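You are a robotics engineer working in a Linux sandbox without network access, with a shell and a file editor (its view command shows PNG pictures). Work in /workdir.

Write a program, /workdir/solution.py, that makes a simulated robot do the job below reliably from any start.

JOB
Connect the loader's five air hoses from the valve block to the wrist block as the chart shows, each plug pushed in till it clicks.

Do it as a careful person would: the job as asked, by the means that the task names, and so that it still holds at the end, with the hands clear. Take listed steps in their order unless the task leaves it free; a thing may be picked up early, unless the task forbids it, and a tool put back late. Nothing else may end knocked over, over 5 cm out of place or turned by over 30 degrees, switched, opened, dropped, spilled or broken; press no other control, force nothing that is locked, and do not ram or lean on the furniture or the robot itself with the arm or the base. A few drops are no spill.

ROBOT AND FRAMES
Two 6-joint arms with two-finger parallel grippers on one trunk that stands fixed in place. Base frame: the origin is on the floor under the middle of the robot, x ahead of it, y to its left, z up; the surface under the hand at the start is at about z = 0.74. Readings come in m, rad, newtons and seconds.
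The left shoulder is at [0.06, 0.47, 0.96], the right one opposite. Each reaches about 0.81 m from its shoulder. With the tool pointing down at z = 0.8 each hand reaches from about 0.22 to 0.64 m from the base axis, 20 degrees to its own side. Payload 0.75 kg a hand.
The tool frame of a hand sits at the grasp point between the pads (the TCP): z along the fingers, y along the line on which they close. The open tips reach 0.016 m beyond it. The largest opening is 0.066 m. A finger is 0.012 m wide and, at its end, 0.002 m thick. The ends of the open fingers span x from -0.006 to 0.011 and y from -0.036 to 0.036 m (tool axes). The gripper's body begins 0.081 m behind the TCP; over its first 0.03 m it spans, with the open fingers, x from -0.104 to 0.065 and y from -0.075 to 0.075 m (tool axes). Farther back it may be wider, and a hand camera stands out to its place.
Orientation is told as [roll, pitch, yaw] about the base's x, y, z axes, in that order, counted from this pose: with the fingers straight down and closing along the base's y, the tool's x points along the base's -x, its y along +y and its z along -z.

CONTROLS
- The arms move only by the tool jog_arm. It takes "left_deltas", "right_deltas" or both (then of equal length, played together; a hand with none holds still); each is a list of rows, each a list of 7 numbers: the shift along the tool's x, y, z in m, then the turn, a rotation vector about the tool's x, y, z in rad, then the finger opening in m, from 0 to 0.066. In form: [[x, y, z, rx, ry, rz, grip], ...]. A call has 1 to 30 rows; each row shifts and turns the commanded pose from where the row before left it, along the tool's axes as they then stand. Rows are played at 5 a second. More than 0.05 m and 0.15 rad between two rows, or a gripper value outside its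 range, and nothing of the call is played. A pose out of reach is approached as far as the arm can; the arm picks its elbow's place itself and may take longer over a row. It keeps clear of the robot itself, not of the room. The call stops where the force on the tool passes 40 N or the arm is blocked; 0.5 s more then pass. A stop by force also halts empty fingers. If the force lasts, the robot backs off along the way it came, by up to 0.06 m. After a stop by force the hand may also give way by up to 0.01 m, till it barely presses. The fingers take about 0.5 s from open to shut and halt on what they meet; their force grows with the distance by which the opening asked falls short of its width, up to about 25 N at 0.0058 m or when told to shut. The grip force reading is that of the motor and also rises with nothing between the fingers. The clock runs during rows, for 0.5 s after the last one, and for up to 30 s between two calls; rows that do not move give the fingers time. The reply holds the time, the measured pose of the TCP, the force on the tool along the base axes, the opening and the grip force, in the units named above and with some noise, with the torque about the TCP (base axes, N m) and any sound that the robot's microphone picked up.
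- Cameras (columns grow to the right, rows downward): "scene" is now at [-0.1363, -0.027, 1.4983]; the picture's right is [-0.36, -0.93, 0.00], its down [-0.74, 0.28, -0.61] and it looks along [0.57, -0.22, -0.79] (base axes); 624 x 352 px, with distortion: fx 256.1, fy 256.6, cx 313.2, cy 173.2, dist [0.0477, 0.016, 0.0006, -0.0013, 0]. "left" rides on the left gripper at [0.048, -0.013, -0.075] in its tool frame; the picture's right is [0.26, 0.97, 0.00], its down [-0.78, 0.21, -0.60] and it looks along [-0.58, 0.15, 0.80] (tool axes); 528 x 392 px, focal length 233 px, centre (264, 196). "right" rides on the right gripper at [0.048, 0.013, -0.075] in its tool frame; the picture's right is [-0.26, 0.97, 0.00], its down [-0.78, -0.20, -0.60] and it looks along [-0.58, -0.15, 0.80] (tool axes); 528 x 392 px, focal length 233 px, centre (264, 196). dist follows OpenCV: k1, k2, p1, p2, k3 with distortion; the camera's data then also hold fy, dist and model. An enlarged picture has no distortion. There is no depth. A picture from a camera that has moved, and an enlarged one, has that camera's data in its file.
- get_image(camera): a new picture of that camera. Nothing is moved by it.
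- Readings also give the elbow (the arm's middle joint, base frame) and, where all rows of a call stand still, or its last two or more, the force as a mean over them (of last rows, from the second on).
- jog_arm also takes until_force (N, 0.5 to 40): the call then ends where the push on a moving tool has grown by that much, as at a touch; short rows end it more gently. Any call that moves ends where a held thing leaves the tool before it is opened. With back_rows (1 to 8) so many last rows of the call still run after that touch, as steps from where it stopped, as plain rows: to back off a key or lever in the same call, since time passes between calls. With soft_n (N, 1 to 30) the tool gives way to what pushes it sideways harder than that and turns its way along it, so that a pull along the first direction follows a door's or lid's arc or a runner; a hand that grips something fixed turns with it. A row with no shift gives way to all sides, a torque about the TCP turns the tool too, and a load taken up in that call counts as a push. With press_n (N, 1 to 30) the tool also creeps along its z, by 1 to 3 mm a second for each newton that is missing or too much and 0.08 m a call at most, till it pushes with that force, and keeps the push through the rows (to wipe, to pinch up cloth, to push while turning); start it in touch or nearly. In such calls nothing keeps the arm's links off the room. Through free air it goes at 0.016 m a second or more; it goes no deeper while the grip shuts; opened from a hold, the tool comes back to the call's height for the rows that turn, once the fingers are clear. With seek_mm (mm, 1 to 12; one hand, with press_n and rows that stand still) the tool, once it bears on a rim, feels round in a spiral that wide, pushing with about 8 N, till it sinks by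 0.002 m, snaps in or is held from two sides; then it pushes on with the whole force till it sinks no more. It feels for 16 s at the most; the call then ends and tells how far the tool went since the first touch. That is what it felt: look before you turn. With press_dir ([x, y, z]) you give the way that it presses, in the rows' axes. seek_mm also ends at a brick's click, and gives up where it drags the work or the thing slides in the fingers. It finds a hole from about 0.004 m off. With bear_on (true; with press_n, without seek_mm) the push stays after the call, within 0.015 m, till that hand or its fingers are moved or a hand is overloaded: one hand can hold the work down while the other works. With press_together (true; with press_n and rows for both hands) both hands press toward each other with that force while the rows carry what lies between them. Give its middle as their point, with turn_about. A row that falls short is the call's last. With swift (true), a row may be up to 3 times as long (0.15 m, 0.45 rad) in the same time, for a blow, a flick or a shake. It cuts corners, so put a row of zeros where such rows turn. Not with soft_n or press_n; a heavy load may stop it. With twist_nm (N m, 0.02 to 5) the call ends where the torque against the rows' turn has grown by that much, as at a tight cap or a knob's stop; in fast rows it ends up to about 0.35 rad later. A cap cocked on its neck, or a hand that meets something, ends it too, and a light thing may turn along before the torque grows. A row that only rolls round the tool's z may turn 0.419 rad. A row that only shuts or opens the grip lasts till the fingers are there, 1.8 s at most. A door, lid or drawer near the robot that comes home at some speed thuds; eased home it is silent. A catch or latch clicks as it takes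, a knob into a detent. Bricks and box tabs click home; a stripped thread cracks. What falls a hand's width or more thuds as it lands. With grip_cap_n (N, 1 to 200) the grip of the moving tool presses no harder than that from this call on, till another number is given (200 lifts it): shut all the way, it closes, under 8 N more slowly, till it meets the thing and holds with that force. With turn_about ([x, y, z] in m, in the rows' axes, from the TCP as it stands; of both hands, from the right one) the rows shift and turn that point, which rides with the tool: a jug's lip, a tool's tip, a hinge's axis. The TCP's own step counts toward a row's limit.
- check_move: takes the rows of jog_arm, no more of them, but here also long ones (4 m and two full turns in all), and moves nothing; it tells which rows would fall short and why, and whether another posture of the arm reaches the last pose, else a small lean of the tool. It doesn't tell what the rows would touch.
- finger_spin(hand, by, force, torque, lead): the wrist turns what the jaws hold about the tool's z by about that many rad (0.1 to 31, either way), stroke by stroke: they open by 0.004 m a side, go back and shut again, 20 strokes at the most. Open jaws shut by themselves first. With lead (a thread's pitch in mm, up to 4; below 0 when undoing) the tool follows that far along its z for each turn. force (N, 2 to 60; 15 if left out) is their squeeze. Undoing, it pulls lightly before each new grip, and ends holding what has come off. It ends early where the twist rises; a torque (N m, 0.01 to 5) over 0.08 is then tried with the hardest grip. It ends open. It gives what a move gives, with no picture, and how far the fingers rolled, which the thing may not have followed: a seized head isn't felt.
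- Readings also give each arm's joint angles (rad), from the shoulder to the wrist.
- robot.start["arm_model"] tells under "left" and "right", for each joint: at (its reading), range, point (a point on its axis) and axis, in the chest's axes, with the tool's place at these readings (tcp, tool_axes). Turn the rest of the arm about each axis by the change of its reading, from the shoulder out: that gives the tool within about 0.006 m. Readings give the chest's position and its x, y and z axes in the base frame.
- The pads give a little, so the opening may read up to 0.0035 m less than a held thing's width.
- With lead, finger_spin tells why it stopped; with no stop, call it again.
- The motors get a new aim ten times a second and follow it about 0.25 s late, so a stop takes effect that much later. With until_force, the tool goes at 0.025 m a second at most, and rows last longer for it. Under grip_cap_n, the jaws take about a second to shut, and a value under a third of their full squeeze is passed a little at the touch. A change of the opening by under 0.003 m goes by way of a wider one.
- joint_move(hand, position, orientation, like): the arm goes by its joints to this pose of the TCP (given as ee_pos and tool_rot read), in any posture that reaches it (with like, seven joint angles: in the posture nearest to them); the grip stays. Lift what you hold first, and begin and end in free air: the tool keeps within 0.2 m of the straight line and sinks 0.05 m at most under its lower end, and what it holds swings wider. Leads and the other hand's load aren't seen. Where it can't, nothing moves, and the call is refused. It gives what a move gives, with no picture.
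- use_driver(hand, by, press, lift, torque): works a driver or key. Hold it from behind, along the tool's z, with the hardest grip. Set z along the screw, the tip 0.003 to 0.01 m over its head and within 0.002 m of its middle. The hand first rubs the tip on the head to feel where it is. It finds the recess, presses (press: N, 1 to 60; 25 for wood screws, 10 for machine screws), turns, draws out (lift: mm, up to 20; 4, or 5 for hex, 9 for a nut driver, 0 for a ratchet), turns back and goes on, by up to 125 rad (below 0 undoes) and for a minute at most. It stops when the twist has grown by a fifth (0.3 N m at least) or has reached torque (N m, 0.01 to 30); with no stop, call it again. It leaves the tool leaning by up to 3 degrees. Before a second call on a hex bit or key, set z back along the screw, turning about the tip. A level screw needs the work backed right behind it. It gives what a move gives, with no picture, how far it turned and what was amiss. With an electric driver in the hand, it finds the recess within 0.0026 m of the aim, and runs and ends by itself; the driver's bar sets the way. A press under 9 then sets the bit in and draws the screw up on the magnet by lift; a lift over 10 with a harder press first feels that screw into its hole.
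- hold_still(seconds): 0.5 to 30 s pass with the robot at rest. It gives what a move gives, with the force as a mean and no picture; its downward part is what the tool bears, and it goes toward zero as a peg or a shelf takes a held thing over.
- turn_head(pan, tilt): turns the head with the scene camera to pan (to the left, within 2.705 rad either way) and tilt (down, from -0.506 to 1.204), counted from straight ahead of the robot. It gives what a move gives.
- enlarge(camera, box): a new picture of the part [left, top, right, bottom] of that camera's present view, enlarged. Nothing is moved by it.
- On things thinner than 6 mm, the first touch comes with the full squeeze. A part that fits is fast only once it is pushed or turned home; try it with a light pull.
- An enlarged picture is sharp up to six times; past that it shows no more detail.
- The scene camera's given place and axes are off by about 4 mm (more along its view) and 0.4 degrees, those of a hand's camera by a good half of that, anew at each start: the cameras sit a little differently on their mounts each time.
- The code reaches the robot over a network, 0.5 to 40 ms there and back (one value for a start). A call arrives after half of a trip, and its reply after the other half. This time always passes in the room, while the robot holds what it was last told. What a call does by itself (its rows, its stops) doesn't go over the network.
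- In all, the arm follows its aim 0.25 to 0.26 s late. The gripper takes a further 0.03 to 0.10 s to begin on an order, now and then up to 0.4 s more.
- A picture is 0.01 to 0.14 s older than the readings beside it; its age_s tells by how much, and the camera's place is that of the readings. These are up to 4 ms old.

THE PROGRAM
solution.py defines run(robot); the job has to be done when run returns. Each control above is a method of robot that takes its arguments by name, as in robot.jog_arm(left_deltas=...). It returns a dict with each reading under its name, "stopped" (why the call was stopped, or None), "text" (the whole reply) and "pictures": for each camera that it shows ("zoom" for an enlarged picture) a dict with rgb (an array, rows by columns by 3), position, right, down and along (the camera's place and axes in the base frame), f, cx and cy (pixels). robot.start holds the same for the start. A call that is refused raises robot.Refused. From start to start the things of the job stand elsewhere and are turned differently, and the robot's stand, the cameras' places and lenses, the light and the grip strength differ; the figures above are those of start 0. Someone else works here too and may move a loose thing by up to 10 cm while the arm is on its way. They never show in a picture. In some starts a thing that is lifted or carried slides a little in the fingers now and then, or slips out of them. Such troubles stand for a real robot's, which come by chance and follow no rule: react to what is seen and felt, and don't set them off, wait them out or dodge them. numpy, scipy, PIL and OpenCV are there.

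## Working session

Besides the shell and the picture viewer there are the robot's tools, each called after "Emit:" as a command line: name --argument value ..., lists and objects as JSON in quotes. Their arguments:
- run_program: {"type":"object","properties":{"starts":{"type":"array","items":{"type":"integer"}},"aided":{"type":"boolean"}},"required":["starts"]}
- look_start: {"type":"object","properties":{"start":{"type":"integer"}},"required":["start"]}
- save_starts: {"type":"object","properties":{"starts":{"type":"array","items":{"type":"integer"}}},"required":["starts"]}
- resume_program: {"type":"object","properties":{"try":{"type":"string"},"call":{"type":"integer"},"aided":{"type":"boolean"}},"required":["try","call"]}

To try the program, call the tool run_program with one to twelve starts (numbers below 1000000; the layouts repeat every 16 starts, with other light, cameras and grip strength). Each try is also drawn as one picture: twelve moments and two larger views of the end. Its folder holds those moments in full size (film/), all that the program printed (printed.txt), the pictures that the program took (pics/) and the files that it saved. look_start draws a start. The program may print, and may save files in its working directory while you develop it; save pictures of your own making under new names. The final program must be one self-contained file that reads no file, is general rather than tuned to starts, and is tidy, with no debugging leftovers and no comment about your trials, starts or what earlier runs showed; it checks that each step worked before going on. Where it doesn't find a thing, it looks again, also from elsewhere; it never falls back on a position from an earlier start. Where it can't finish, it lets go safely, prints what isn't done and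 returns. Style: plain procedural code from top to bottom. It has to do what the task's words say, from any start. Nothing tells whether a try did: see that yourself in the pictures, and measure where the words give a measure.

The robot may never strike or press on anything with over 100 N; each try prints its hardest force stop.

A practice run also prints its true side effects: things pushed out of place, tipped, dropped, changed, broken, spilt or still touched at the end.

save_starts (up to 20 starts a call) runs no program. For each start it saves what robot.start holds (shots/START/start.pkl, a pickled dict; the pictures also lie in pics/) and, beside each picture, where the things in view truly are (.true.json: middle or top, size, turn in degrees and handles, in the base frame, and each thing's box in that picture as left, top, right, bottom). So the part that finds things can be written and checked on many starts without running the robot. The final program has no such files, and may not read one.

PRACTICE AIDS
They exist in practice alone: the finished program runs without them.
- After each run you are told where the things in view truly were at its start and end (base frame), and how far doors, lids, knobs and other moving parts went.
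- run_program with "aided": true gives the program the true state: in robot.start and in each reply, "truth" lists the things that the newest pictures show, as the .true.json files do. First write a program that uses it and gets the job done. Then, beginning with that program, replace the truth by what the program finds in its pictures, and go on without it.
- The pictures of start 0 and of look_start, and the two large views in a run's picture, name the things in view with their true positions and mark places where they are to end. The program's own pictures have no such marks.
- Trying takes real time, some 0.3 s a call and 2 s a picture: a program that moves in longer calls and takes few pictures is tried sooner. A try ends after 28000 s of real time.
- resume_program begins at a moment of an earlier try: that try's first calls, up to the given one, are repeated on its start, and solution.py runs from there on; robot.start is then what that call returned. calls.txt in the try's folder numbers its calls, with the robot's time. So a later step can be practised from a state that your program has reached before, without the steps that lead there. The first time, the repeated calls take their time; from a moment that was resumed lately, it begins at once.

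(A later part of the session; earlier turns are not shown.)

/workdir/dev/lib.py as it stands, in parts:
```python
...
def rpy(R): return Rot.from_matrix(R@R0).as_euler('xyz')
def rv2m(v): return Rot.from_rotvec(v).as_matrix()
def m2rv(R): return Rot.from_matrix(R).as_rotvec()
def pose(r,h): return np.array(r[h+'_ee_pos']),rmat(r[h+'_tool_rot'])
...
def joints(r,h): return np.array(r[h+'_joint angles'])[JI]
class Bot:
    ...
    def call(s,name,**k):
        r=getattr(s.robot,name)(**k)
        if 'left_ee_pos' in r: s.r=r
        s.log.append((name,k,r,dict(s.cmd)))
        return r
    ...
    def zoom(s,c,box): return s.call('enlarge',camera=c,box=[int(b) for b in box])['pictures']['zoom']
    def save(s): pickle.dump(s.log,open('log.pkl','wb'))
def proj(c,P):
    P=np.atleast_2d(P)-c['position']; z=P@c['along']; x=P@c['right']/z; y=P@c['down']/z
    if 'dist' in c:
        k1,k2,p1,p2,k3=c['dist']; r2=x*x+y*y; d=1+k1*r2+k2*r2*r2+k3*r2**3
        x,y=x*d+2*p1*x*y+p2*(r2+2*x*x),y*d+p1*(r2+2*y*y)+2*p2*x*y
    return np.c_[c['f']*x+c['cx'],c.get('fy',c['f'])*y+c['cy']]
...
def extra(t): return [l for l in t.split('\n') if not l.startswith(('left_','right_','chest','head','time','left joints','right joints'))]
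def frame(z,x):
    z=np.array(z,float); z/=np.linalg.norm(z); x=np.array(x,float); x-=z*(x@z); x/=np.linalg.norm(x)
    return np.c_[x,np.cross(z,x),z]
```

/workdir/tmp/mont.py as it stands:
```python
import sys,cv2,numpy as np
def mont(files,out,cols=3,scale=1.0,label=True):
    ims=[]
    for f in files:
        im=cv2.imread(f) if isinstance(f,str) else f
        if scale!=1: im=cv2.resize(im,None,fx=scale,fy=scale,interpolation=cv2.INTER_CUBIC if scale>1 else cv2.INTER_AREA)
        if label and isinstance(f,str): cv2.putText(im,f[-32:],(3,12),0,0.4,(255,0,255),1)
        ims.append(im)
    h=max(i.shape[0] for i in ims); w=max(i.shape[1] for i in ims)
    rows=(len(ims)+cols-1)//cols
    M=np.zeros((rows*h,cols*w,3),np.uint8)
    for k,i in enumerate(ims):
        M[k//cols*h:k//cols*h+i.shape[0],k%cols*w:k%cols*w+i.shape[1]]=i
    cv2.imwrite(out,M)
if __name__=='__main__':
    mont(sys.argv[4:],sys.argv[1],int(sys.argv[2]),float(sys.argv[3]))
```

View /workdir/tmp/a.png

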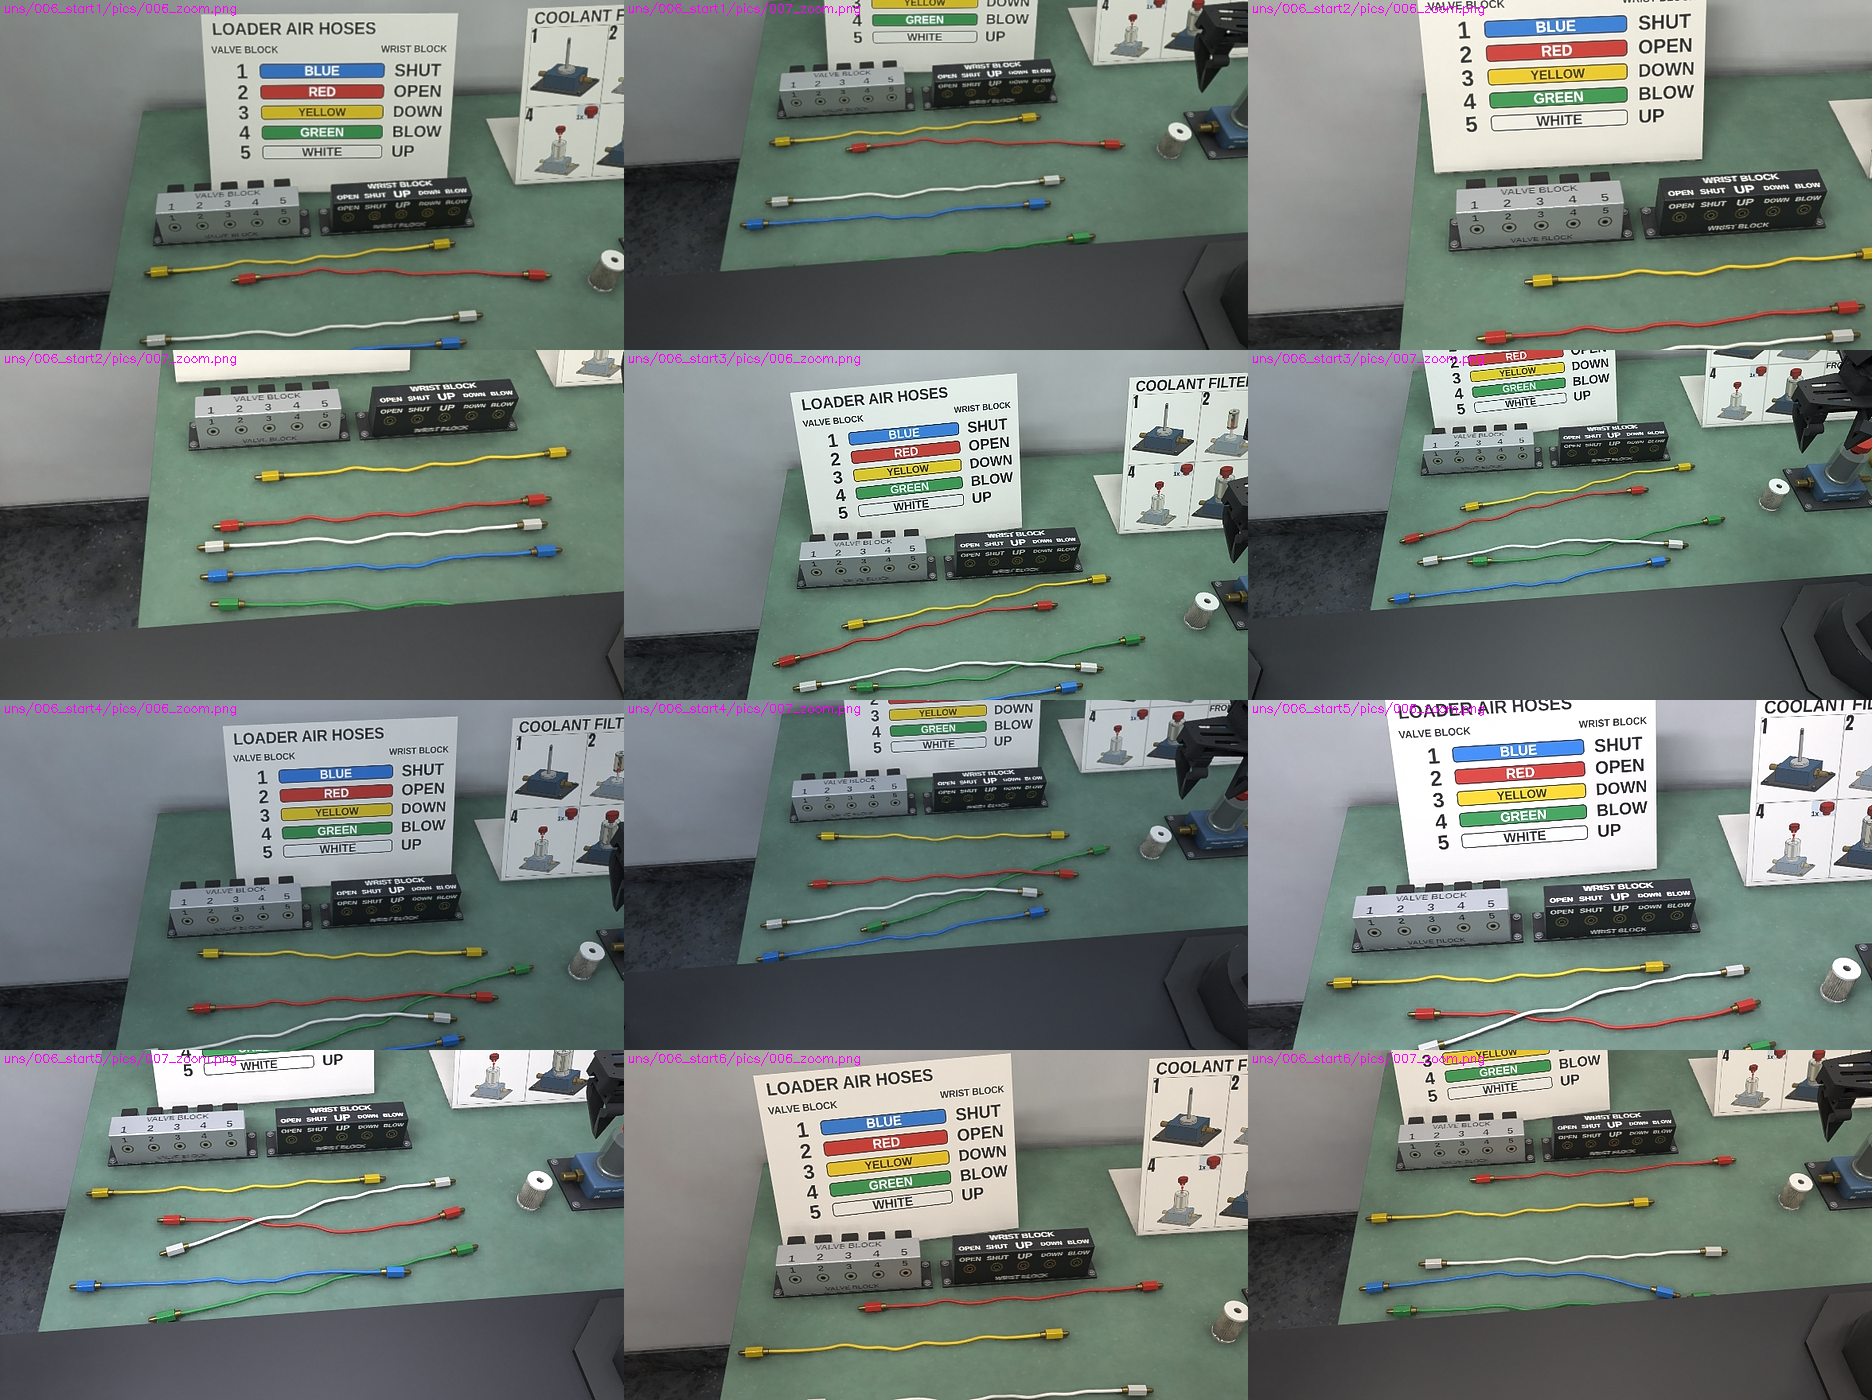

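```bash
cd /workdir; cat > dev/vis.py <<'E'
import numpy as np, cv2
from scipy.optimize import least_squares
from lib import *
PITCH=0.0445; PORT_Z=0.78; TOP=0.036
UP=np.array([0,0,1.])
def warp(cam,origin,eu,ev,w,h,res,img=None):
    """picture sampled on a plane; pixel (i,j) is origin+res*(i*eu+j*ev)"""
    K=np.array([[cam['f'],0,cam['cx']-0.5],[0,cam['f'],cam['cy']-0.5],[0,0,1]])
    R=np.array([cam['right'],cam['down'],cam['along']])
    H=K@R@np.c_[eu*res,ev*res,origin-cam['position']]
    img=cam['rgb'].astype(np.float32) if img is None else img
    return cv2.warpPerspective(img,H,(w,h),flags=cv2.INTER_LINEAR|cv2.WARP_INVERSE_MAP,borderMode=cv2.BORDER_CONSTANT,borderValue=0)
def blur(a,s): return cv2.GaussianBlur(a,(0,0),s)
def brass(im):
    im=im+12
    return np.log(np.minimum(im[...,0],im[...,1]*1.3)/im[...,2])
def ring_kernel(res,r=0.009,w=0.0013):
    n=int(0.015/res); g=np.arange(-n,n+1)*res; d=np.hypot(*np.meshgrid(g,g))
    k=np.exp(-0.5*((d-r)/w)**2); m=d<0.0145
    k=(k-k[m].mean())*m
    return (k/np.linalg.norm(k)).astype(np.float32)
def ring_score(im,res):
    b=brass(im); k=ring_kernel(res); m=(np.abs(k)>0).astype(np.float32); m/=m.sum()
    var=cv2.filter2D(b*b,-1,m)-cv2.filter2D(b,-1,m)**2
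    return cv2.filter2D(b,-1,k)/np.sqrt((np.maximum(var,0)+0.03**2)*(np.abs(k)>0).sum())
def find_port_rows(cam):
    res=0.001; best=[]
    for yaw in np.radians(np.arange(-12,12.1,1.5)):
        ex=np.array([np.cos(yaw),np.sin(yaw),0]); ey=np.cross(UP,ex)
        o=np.array([0.55,-0.08,PORT_Z])+0.2*ex+0.5*ey
        s=ring_score(warp(cam,o,-ey,-ex,1000,400,res),res)
        s=cv2.dilate(s,np.ones((3,3),np.uint8))
        row=np.sort([np.roll(s,int(round(k*PITCH/res)),1) for k in range(-2,3)],0)
        row=(row.mean(0)+row[0])/2
        for _ in range(3):
            j,i=np.unravel_index(row.argmax(),row.shape)
            best.append((row[j,i],o-ey*i*res-ex*j*res,yaw)); row[:,max(0,i-200):i+200]=-1
    best.sort(key=lambda b:-b[0]); out=[]
    for b in best:
        if all(np.linalg.norm(b[1]-o[1])>0.2 for o in out): out.append(b)
    return out[:3]
def peak(s):
    j,i=np.unravel_index(s.argmax(),s.shape)
    if 0<i<s.shape[1]-1 and 0<j<s.shape[0]-1:
        a,b,c=s[j,i-1:i+2]; di=0.5*(a-c)/min(a-2*b+c,-1e-9)
        a,b,c=s[j-1:j+2,i]; dj=0.5*(a-c)/min(a-2*b+c,-1e-9)
        return i+di,j+dj,float(b)
    return i,j,-1.0
def yawmat(y): return rv2m([0,0,y])
def refine_block(cam,centre,yaw):
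    res=0.0005
    for it in range(3):
        R=yawmat(yaw); ex,ey=R[:,0],R[:,1]; pts=[];sc=[]
        for k in range(5):
            o=centre+ey*((2-k)*PITCH+0.025)+UP*0.025
            s=ring_score(warp(cam,o,-ey,-UP,101,101,res),res)[34:67,34:67]
            i,j,v=peak(s); P=o-ey*(i+34)*res-UP*(j+34)*res
            d=P-cam['position']; pts.append(cam['position']+d*(PORT_Z-cam['position'][2])/d[2]); sc.append(v)
        pts=np.array(pts); centre=pts.mean(0); e=(np.arange(2,-3,-1)@pts)/10
        yaw=np.arctan2(-e[0],e[1])
    resid=pts-centre-np.outer(np.arange(2,-3,-1),e)
    return centre,yaw,np.linalg.norm(e),np.array(sc),resid
RES=0.0005
def faces(blk):
    c,R=blk['centre'],blk['R']; ex,ey=R[:,0],R[:,1]
    return [(c+0.14*ey+0.06*UP,-ey,-UP,560,240),(c+0.14*ey+0.07*ex+TOP*UP,-ey,-ex,560,180)]
def texture(im):
    g=np.log(im[...,:2].mean(2)+20)
    return blur(g,1.2)-blur(g,5)
def learn_block(cam,centre,yaw):
    blk=dict(centre=centre,R=yawmat(yaw),patches=[])
    for f,(o,eu,ev,w,h) in enumerate(faces(blk)):
        t=texture(warp(cam,o,eu,ev,w,h,RES))
        if f==0:
            boxes=[(280+(k-2)*89,120,26,26) for k in range(5)]+[(280+(k-2)*89+d,76,22,18) for k in range(5) for d in(-14,14)]+[(280+k*36,170,24,16) for k in range(-2,3)]
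        else:
            boxes=[(280+(k-2)*89+d,112,22,22) for k in range(5) for d in(-14,14)]+[(280+k*40,66,26,18) for k in range(-2,3)]
        for i,j,a,b in boxes:
            blk['patches'].append((f,i,j,t[j-b:j+b+1,i-a:i+a+1].copy()))
    return blk
def moved(cam,x,pivot):
    R=rv2m(x[3:]); c=dict(cam)
    c['position']=pivot+R@(cam['position']-pivot)+x[:3]
    for k in('right','down','along'): c[k]=R@cam[k]
    return c
def match_block(cam,blk,reach,least=0.6):
    out=[]; F=faces(blk)
    T=[texture(warp(cam,*f,RES)) for f in F]
    T=[cv2.copyMakeBorder(t,reach,reach,reach,reach,cv2.BORDER_CONSTANT) for t in T]
    for f,i,j,p in blk['patches']:
        b,a=p.shape[0]//2,p.shape[1]//2
        s=cv2.matchTemplate(T[f][j-b:j+b+1+2*reach,i-a:i+a+1+2*reach],p,cv2.TM_CCOEFF_NORMED)
        di,dj,v=peak(s)
        if v>least:
            o,eu,ev=F[f][:3]; P=o+RES*(i*eu+j*ev); Q=P+RES*((di-reach)*eu+(dj-reach)*ev)
            out.append((P,proj(cam,Q)[0],v,f))
    return out
def locate(cam,blocks,pivot,x0=np.zeros(6),reaches=(40,12,5),dbg=False):
    x=np.array(x0,float)
    for reach in reaches:
        c=moved(cam,x,pivot); M=[m for b in blocks for m in match_block(c,b,reach)]
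        if len(M)<4: return None
        P=np.array([m[0] for m in M]); U=np.array([m[1] for m in M]); sc=np.linalg.norm(P-c['position'],axis=1)/cam['f']/0.0003
        def res(x): return ((proj(moved(cam,x,pivot),P)-U)*sc[:,None]).ravel()
        for fs in ((10,3,1) if reach>10 else (1,)):
            x=least_squares(lambda x:np.r_[res(x),(x-x0)/[.01,.01,.01,.06,.06,.06]],x,loss='cauchy',f_scale=fs,x_scale=[.001]*3+[.01]*3).x
        e=np.hypot(*res(x).reshape(-1,2).T)*0.3
        if dbg: print('   reach',reach,len(M),(e<1).sum(),np.round(np.median(e),2))
    return x,int((e<1).sum()),float(np.median(e)),P[e<1]
E
cat > tmp/an4.py <<'E'
import sys,time; sys.path.insert(0,'dev'); sys.path.insert(0,'tmp')
from vis import *
from mont import mont
np.set_printoptions(precision=4,suppress=True,linewidth=200)
for s in range(1,7):
    log=pickle.load(open(f'runs/006_start{s}/log.pkl','rb')); zs=[r['pictures']['zoom'] for n,k,r,c in log if n=='enlarge']
    t=time.time(); print(s,[(round(float(a),2),b,round(c,3)) for a,b,c in find_port_rows(zs[0])],time.time()-t)
log=pickle.load(open('runs/004_start0/log.pkl','rb')); zs=[r['pictures']['zoom'] for n,k,r,c in log if n=='enlarge']
B=[];ims=[]
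for z,c in zip(zs,([0.518,0.08,0.78],[0.518,-0.2,0.78])):
    c,y,p,sc,re=refine_block(z,np.array(c),0); print(c,y,p,sc,np.abs(re).max()); b=learn_block(z,c,y); B.append(b)
    for f,F in enumerate(faces(b)):
        im=np.ascontiguousarray(warp(z,*F,RES).astype(np.uint8)[...,::-1])
        for ff,i,j,p in b['patches']:
            if ff==f: cv2.rectangle(im,(i-p.shape[1]//2,j-p.shape[0]//2),(i+p.shape[1]//2,j+p.shape[0]//2),(255,0,255))
        ims.append(im)
for n,k,r,cmd in log:
    if n=='jog_arm': last=r
    if n in('get_image','enlarge') and k['camera']!='scene':
        h=k['camera']; cam=list(r['pictures'].values())[0]; p,R=pose(last,h)
        t=time.time(); o=locate(cam,B,p)
        if o: print(h,n,p,rpy(R),'dp',np.round(o[0][:3]*1e3,1),'drot',np.round(np.degrees(o[0][3:]),1),o[1:3],round(time.time()-t,2))
        else: print(h,n,None)
        if o and n=='get_image': ims.append(warp(moved(cam,o[0],p),*faces(B[h=='right'])[0],RES).astype(np.uint8)[...,::-1])
mont(ims,'tmp/a.png',3)
E
python3 tmp/an4.py
```

```text
1 [(0.53, array([0.516, 0.081, 0.78 ]), np.float64(0.0)), (0.53, array([ 0.515, -0.202,  0.78 ]), np.float64(0.0)), (0.1, array([ 0.3771, -0.3837,  0.78  ]), np.float64(-0.209))] 3.831101655960083
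2 [(0.69, array([ 0.527, -0.027,  0.78 ]), np.float64(0.0)), (0.57, array([ 0.527, -0.31 ,  0.78 ]), np.float64(0.0)), (0.06, array([0.3669, 0.2577, 0.78  ]), np.float64(0.079))] 2.862154245376587
3 [(0.52, array([0.516, 0.074, 0.78 ]), np.float64(0.0)), (0.49, array([ 0.515, -0.204,  0.78 ]), np.float64(0.0)), (0.1, array([0.3501, 0.3912, 0.78  ]), np.float64(0.052))] 3.494631767272949
4 [(0.65, array([ 0.524, -0.204,  0.78 ]), np.float64(0.0)), (0.32, array([0.5242, 0.0807, 0.78  ]), np.float64(-0.026)), (0.14, array([0.3928, 0.3363, 0.78  ]), np.float64(-0.026))] 2.897688388824463
5 [(0.71, array([ 0.52 , -0.146,  0.78 ]), np.float64(0.0)), (0.59, array([0.521, 0.137, 0.78 ]), np.float64(0.0)), (0.13, array([0.3229, 0.0844, 0.78  ]), np.float64(0.209))] 2.4429736137390137
6 [(0.59, array([0.516, 0.088, 0.78 ]), np.float64(0.0)), (0.53, array([ 0.516, -0.195,  0.78 ]), np.float64(0.0)), (0.1, array([ 0.5762, -0.4528,  0.78  ]), np.float64(-0.026))] 2.109659433364868
[0.5187 0.0808 0.78  ] -0.0028886450703476314 0.04458425744276771 [0.7415 0.9145 0.9185 0.9181 0.917 ] 3.3001857554629255e-05
[ 0.5178 -0.2027  0.78  ] -0.002990649897056714 0.04446618210007708 [0.9475 0.9504 0.9494 0.9407 0.9423] 4.208454660554751e-05
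left get_image [0.3998 0.082  0.9008] [-0.002 -0.297 -0.002] dp [ 6.5  0.8 -3.6] drot [ 3.4 -0.9 -1.3] (32, 0.09171994606908207) 0.23
left enlarge [0.3998 0.082  0.9008] [-0.002 -0.297 -0.002] dp [ 6.4  0.7 -3.7] drot [ 3.4 -0.9 -1.3] (30, 0.07376700305475295) 0.23
left get_image [0.4242 0.0798 0.8261] [-0.01  -0.504  0.007] dp [ 7.4 -0.9 -3.8] drot [ 3.4 -1.4 -1.3] (23, 0.18462553775291904) 0.23
left enlarge [0.4242 0.0798 0.8261] [-0.01  -0.504  0.007] dp [ 8.3 -1.1 -3.2] drot [ 3.5 -0.8 -1.2] (10, 0.07286925966176645) 0.23
left get_image [0.4488 0.1773 0.844 ] [-0.011 -0.292 -0.601] dp [ 0.7  2.3 -7. ] drot [ 3.2 -0.1 -2.3] (27, 0.19786885628679) 0.25
left enlarge [0.4488 0.1773 0.844 ] [-0.011 -0.292 -0.601] dp [ 0.5  1.6 -6.2] drot [ 3.6  0.2 -2. ] (7, 0.07905981187366155) 0.22
left get_image None
left enlarge None
right get_image [ 0.3983 -0.1714  0.9011] [-0.003 -0.297  0.007] dp [ 2.6  2.4 -1. ] drot [ 0.  -1.5  1.1] (33, 0.17768984296853618) 0.24
right enlarge [ 0.3983 -0.1714  0.9011] [-0.003 -0.297  0.007] dp [ 2.3  1.8 -1. ] drot [ 0.2 -1.6  1.3] (29, 0.10188314258641185) 0.21
right get_image [ 0.4238 -0.167   0.8258] [ 0.014 -0.506 -0.009] dp [ 0.   3.9 -2.2] drot [ 0.3 -1.4  1.9] (23, 0.1445920334863249) 0.21
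right enlarge [ 0.4238 -0.167   0.8258] [ 0.014 -0.506 -0.009] dp [ 1.1  4.3 -1.7] drot [ 0.2 -0.9  1.6] (12, 0.10927947359356754) 0.22
right get_image [ 0.4444 -0.2692  0.8409] [ 0.012 -0.281  0.597] dp [ 1.   0.8 -1.9] drot [-0.5 -1.9  0.9] (30, 0.20265395944200779) 0.23
right enlarge [ 0.4444 -0.2692  0.8409] [ 0.012 -0.281  0.597] dp [ 2.4  0.3 -2.5] drot [-0.2 -1.6  1.3] (12, 0.07657003276055901) 0.33
right get_image [ 0.5014 -0.1711  0.9312] [0.002 0.206 0.004] dp [ 6.6  0.3 -3.3] drot [-0.4 -0.9  0.2] (14, 0.04472486207811679) 0.24
right enlarge [ 0.5014 -0.1711  0.9312] [0.002 0.206 0.004] dp [ 5.  -0.  -4.1] drot [-0.3 -1.8  0.3] (25, 0.1041246283775191) 0.22
```

View /workdir/tmp/a.png

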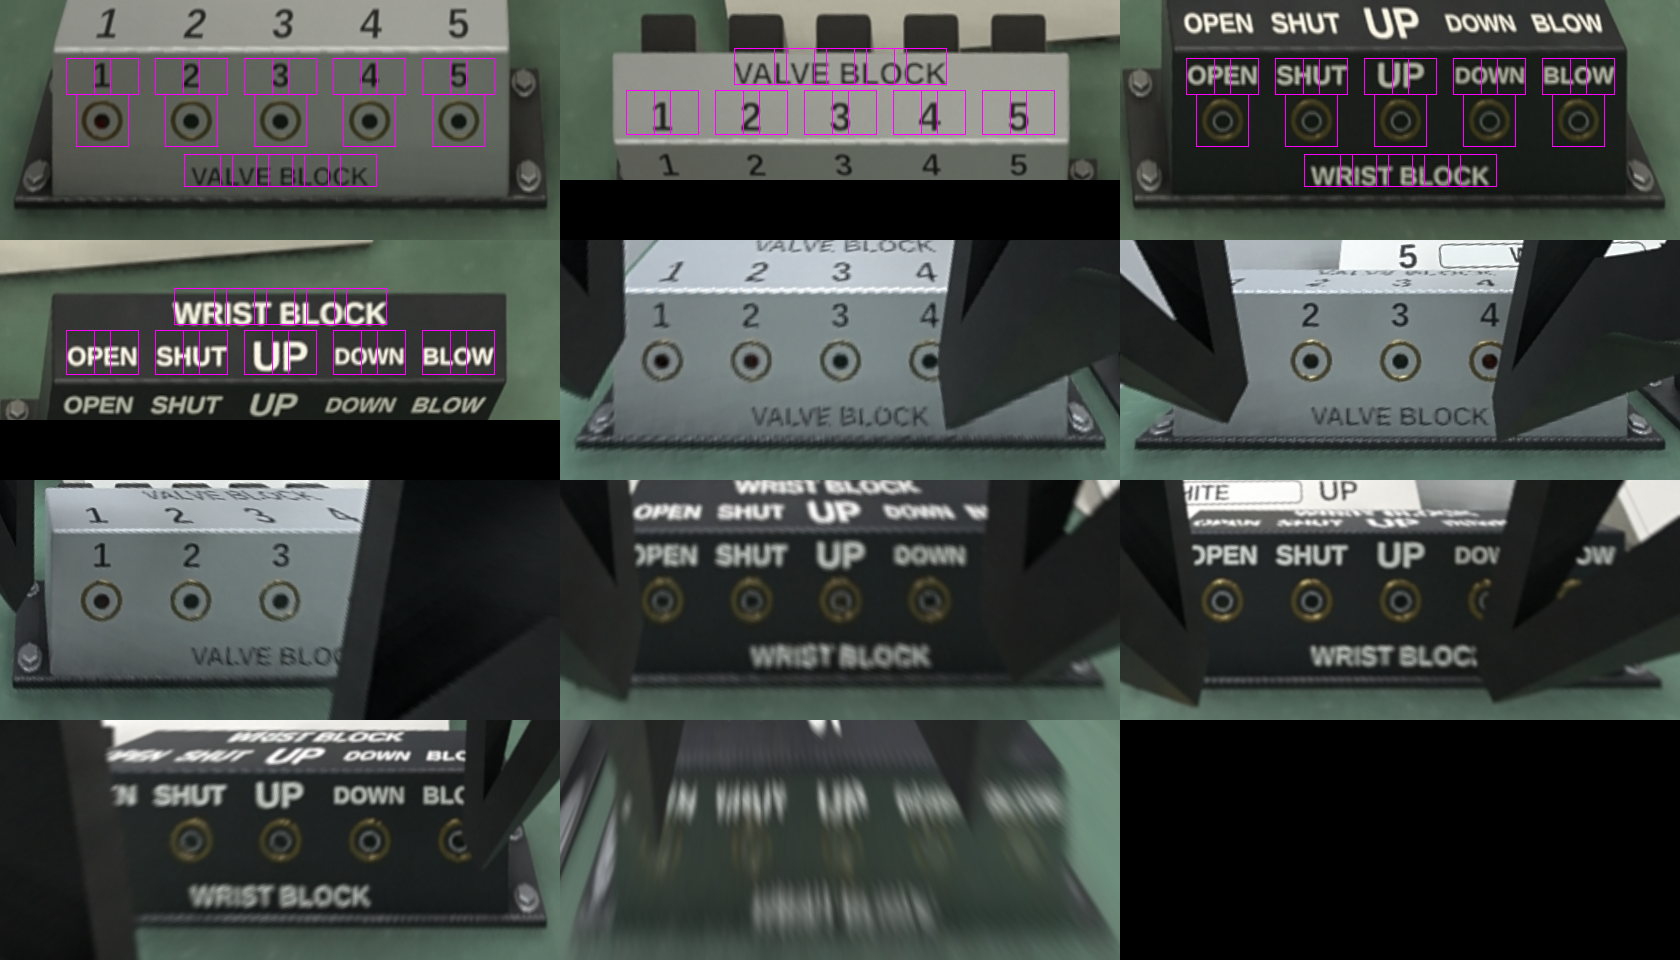

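```bash
cd /workdir; cat > dev/ctl.py <<'E'
from vis import *
np.set_printoptions(precision=4,suppress=True,linewidth=200)
HI=np.array([4,4,10,6,1,5])*1e-3; LO=np.array([-4,-20,-3,-6,-4,-5])*1e-3
def meas(b,h):
    K=b.K[h]; return K.ik(*pose(b.r,h),joints(b.r,h))
def gojoints(b,h,qc,**k):
    p,R,_=b.K[h].fk(qc); return b.go(h,p,R,**k)
def settle(b,h,p,R,n=6,tol=0.0008,dbg=False):
    K=b.K[h]
    for it in range(n):
        q=meas(b,h); qs=K.ik(p,R,q); e=qs-q; pm,Rm=pose(b.r,h)
        if dbg: print('  settle',it,np.round((p-pm)*1e3,1),np.round(e*1e3),np.round((K.ik(*b.cmd[h],q)-q)*1e3))
        if np.linalg.norm(p-pm)<tol and np.linalg.norm(m2rv(Rm.T@R))<0.012: break
        o=K.ik(*b.cmd[h],q)-q
        o=np.where(e>0.0012,np.maximum(o,HI)+e,np.where(e<-0.0012,np.minimum(o,LO)+e,o))
        gojoints(b,h,q+o,step=0.005)
    return p-pose(b.r,h)[0]
def zoom_at(b,name,cam,P,half):
    H,W=cam['rgb'].shape[:2]; u,v=proj(cam,P)[0]; hv=half*H/W
    u=np.clip(u,half,W-half); v=np.clip(v,hv,H-hv)
    return b.zoom(name,[u-half,v-hv,u+half,v+hv])
def survey(b):
    b.K={h:Kin(b.log[0][2],h) for h in('left','right')}
    b.go('left',[0.30,0.42,1.02],R0); b.go('right',[0.30,-0.45,1.02],R0)
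    b.call('turn_head',pan=-0.08,tilt=0.85)
    c=b.pic('scene'); b.scene=c
    z=zoom_at(b,'scene',c,[0.55,-0.08,0.8],c['f']*0.45)
    B=[]
    for s,P,yaw in sorted(find_port_rows(z)[:2],key=lambda r:-r[1][1]):
        z=zoom_at(b,'scene',c,P+[0.01,0,0.01],52); P,yaw,_,sc,_=refine_block(z,P,yaw); B.append(learn_block(z,P,yaw))
    b.B=B
    return B
def port(blk,k): return blk['centre']+blk['R'][:,1]*(2-k)*PITCH
def toolR(a,phi,roll=0):
    a=np.array(a,float); a/=np.linalg.norm(a)
    return rv2m(a*roll)@frame(-UP*np.cos(phi)+a*np.sin(phi),-a)
def look_block(b,h,x0=np.zeros(6)):
    c=b.pic(h); p,R=pose(b.r,h); o=locate(c,b.B,p,x0)
    print(h,'locate',None if o is None else (np.round(o[0][:3]*1e3,1),np.round(np.degrees(o[0][3:]),1),o[1],round(o[2],2)))
    return None if o is None else o[0]
def toread(x,p,R): return p-x[:3],rv2m(x[3:]).T@R
def truth(r,name,near):
    T=[t for t in r.get('truth',[]) if t['name']==name]
    return min(T,key=lambda t:np.linalg.norm(np.array(t['centre'])-near)) if T else None
E
cat > solution.py <<'E'
import sys; sys.path.insert(0,'/workdir/dev')
from ctl import *
def run(robot):
    b=Bot(robot); B=survey(b); h='left'
    try:
        b.go(h,[0.40,0.15,0.87],toolR([1,0,0],0.3),still=1); x=look_block(b,h)
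        phi=np.radians(20)
        C=np.array([0.403,0.154,0.748]); a=np.array([0,1,0.])
        R=toolR(a,phi); tip=C-0.003*a; tip[2]=0.7435; P=tip-0.016*R[:,2]
        b.go(h,*toread(x,P+[0,0,0.05],R),g=0.04); settle(b,h,*toread(x,P+[0,0,0.04],R),dbg=True); b.pic(h); b.zoom(h,[132,20,396,216])
        b.go(h,*toread(x,P+[0,0,0.015],R),step=0.01); settle(b,h,*toread(x,P+[0,0,0.015],R)); b.pic(h)
        for dz in (0.01,0.006,0.003,0,-0.003):
            print(dz,settle(b,h,*toread(x,P+[0,0,dz],R),n=2),b.r[h+'_force'])
        b.zoom(h,[132,70,396,266])
        r=b.by(h,[0,0,0],g=0,still=3); print(r[h+'_opening'],r[h+'_grip_force'],extra(r['text']))
        b.zoom(h,[176,110,352,240])
        r=b.by(h,[0,0,0.07],step=0.015); print(r[h+'_opening'],extra(r['text'])); b.zoom(h,[176,110,352,240]); b.pic('scene')
        Q=port(B[0],2); R=toolR(B[0]['R'][:,0],phi); P=Q-[0.026+0.02,0,0.004]-0.016*R[:,2]
        b.go(h,*toread(x,P+[-0.02,0,0.03],R)); x=look_block(b,h,x)
        b.go(h,*toread(x,P,R),step=0.01); settle(b,h,*toread(x,P,R),dbg=True); x=look_block(b,h,x)
        b.zoom(h,[176,110,352,240]); zoom_at(b,'scene',b.scene,Q,52)
        print(truth(b.log[-1][2],'yellow hose plug',Q))
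        b.go('right',[0.44,-0.06,0.84],toolR([0.35,1,0],0.5),g=0.066,still=1); look_block(b,'right'); b.zoom('right',[176,110,352,240])
    finally: b.save()
E
```

```text
(no output)
```

Emit:
run_program --starts '[0]' --aided true

```text
start 0: the program ran to its end; ended at 56 s after 53 calls; force stops 0; side effects: ah yellow hose a is still touched; picture: runs/007_start0/film.png
truly, at the start (base frame, m): green air hose middle [0.325, -0.167, 0.744]; green hose plug middle [0.371, 0.058, 0.748], turned 50.0 degrees; green hose plug middle [0.315, -0.397, 0.748], turned 116.0 degrees; blue air hose middle [0.239, -0.004, 0.744]; blue hose plug middle [0.282, -0.231, 0.748], turned 21.0 degrees; white air hose middle [0.28, -0.101, 0.75]; white hose plug middle [0.307, 0.124, 0.748], turned 165.0 degrees; white hose plug middle [0.323, -0.323, 0.748], turned 21.0 degrees; red air hose middle [0.421, -0.021, 0.745]; red hose plug middle [0.478, 0.203, 0.748], turned 27.0 degrees; red hose plug middle [0.361, -0.243, 0.748], turned 106.0 degrees; yellow air hose middle [0.435, -0.074, 0.743]; yellow hose plug middle [0.403, 0.154, 0.748], turned 53.0 degrees; yellow hose plug middle [0.443, -0.3, 0.748], turned 36.0 degrees; new cartridge middle [0.385, -0.5, 0.77], turned 90.0 degrees
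truly, at the end (base frame, m): green air hose middle [0.325, -0.167, 0.744]; green hose plug middle [0.371, 0.058, 0.748], turned 50.0 degrees; green hose plug middle [0.315, -0.397, 0.748], turned 116.0 degrees; blue air hose middle [0.239, -0.004, 0.744]; blue hose plug middle [0.282, -0.231, 0.748], turned 21.0 degrees; white air hose middle [0.28, -0.101, 0.75]; white hose plug middle [0.307, 0.124, 0.748], turned 165.0 degrees; white hose plug middle [0.323, -0.323, 0.748], turned 21.0 degrees; red air hose middle [0.419, -0.02, 0.745]; red hose plug middle [0.478, 0.203, 0.748], turned 73.0 degrees; red hose plug middle [0.361, -0.244, 0.748], turned -11.0 degrees; yellow air hose middle [0.419, -0.078, 0.752]; yellow hose plug middle [0.472, 0.084, 0.782], turned -98.0 degrees; yellow hose plug middle [0.447, -0.299, 0.748], turned 170.0 degrees; hose chart middle [0.738, -0.055, 0.873], turned -85.0 degrees; new cartridge middle [0.385, -0.5, 0.77], turned 90.0 degrees
left locate (array([ 5.7,  1.2, -4.4]), array([ 3.5, -0.7, -1.6]), 13, 0.1)
  settle 0 [  1.5   1.2 -13. ] [ -2.  28.  -4.  -5. -16.  18.] [-2. 11. -9. -4.  5. 14.]
  settle 1 [-1.3  0.8  0.4] [ 1. -4.  7.  1. -1. -4.] [-3.  7. -2. -5. -5. 10.]
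  settle 2 [-1.2  0.1 -0.3] [-0.  2. -2.  5.  6. -1.] [ -4. -18.   8.  -1.   2.  -6.]
  settle 3 [ 0.9  0.4 -0.1] [ 1.  2. -3. -6.  2.  5.] [-3.  6. -6. -0.  4. -0.]
  settle 4 [-0.7 -0.1 -1.3] [ 1.  1.  3.  0. -4.  2.] [-3.  7. -3. -6.  0.  7.]
  settle 5 [-0.6 -0.5  1.2] [ 1. -0. -4.  1.  7. -4.] [-3.  6.  6. -5.  3.  3.]
0.01 [-0.0004 -0.0005  0.0001] [-3.3, 3.9, 1.4]
0.006 [0.0005 0.0005 0.0004] [0.5, -0.8, 1.0]
0.003 [0.0016 0.0001 0.0016] [1.7, -2.0, 0.8]
0 [-0.0004  0.0003 -0.0004] [-3.9, 4.5, 2.4]
-0.003 [0.0012 0.0008 0.0005] [4.5, -5.1, -3.8]
0.0162 24.6 []
0.0162 []
left locate (array([ 7.5, -1.1, -5.8]), array([ 3.9, -0.9, -0.9]), 5, 0.12)
  settle 0 [ 3.9 -0.3 -1.2] [ -5.   9. -12.   2.  -2. -12.] [ -5.   9. -12.   2.  -2. -12.]
  settle 1 [-0.   1.2 -0.1] [ 1. -1.  3. -9.  2.  8.] [-4.  8. -9. -3. -2. -3.]
  settle 2 [ 0.2 -2.3  2.7] [ 3. -3. -3. -3. -1.  3.] [-2.  6.  7. -9.  0.  8.]
  settle 3 [-0.2 -2.2  1.4] [ 1. -3.  1.  8. -8. -8.] [  5. -23.  -2.  -1.  -7.   0.]
  settle 4 [ 0.6  1.  -1.4] [  0.   3.   0. -10.  -0.  -1.] [  4. -20.  -3.  -4.  -7.  -6.]
  settle 5 [-1.1  1.  -2. ] [0. 3. 1. 1. 4. 4.] [ 4.  7. -2. -5. -3. -2.]
left locate (array([ 7.8, -0.6, -6.5]), array([ 3.8, -1.1, -1.2]), 5, 0.12)
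{'name': 'yellow hose plug', 'centre': [0.472, 0.084, 0.782], 'size': [0.015, 0.018, 0.046], 'yaw': -99.0, 'tilt': 90, 'foot_top_z': [0.774, 0.79]}
right locate (array([-0.2,  3.1, -2.6]), array([-0.1, -2.1,  0.6]), 21, 0.32)
```

```bash
cd /workdir; python3 tmp/mont.py tmp/a.png 4 0.85 $(ls runs/007_start0/pics/*.png | tail -13 | grep -v xxx| tail -12)
```

```text
(no output)
```

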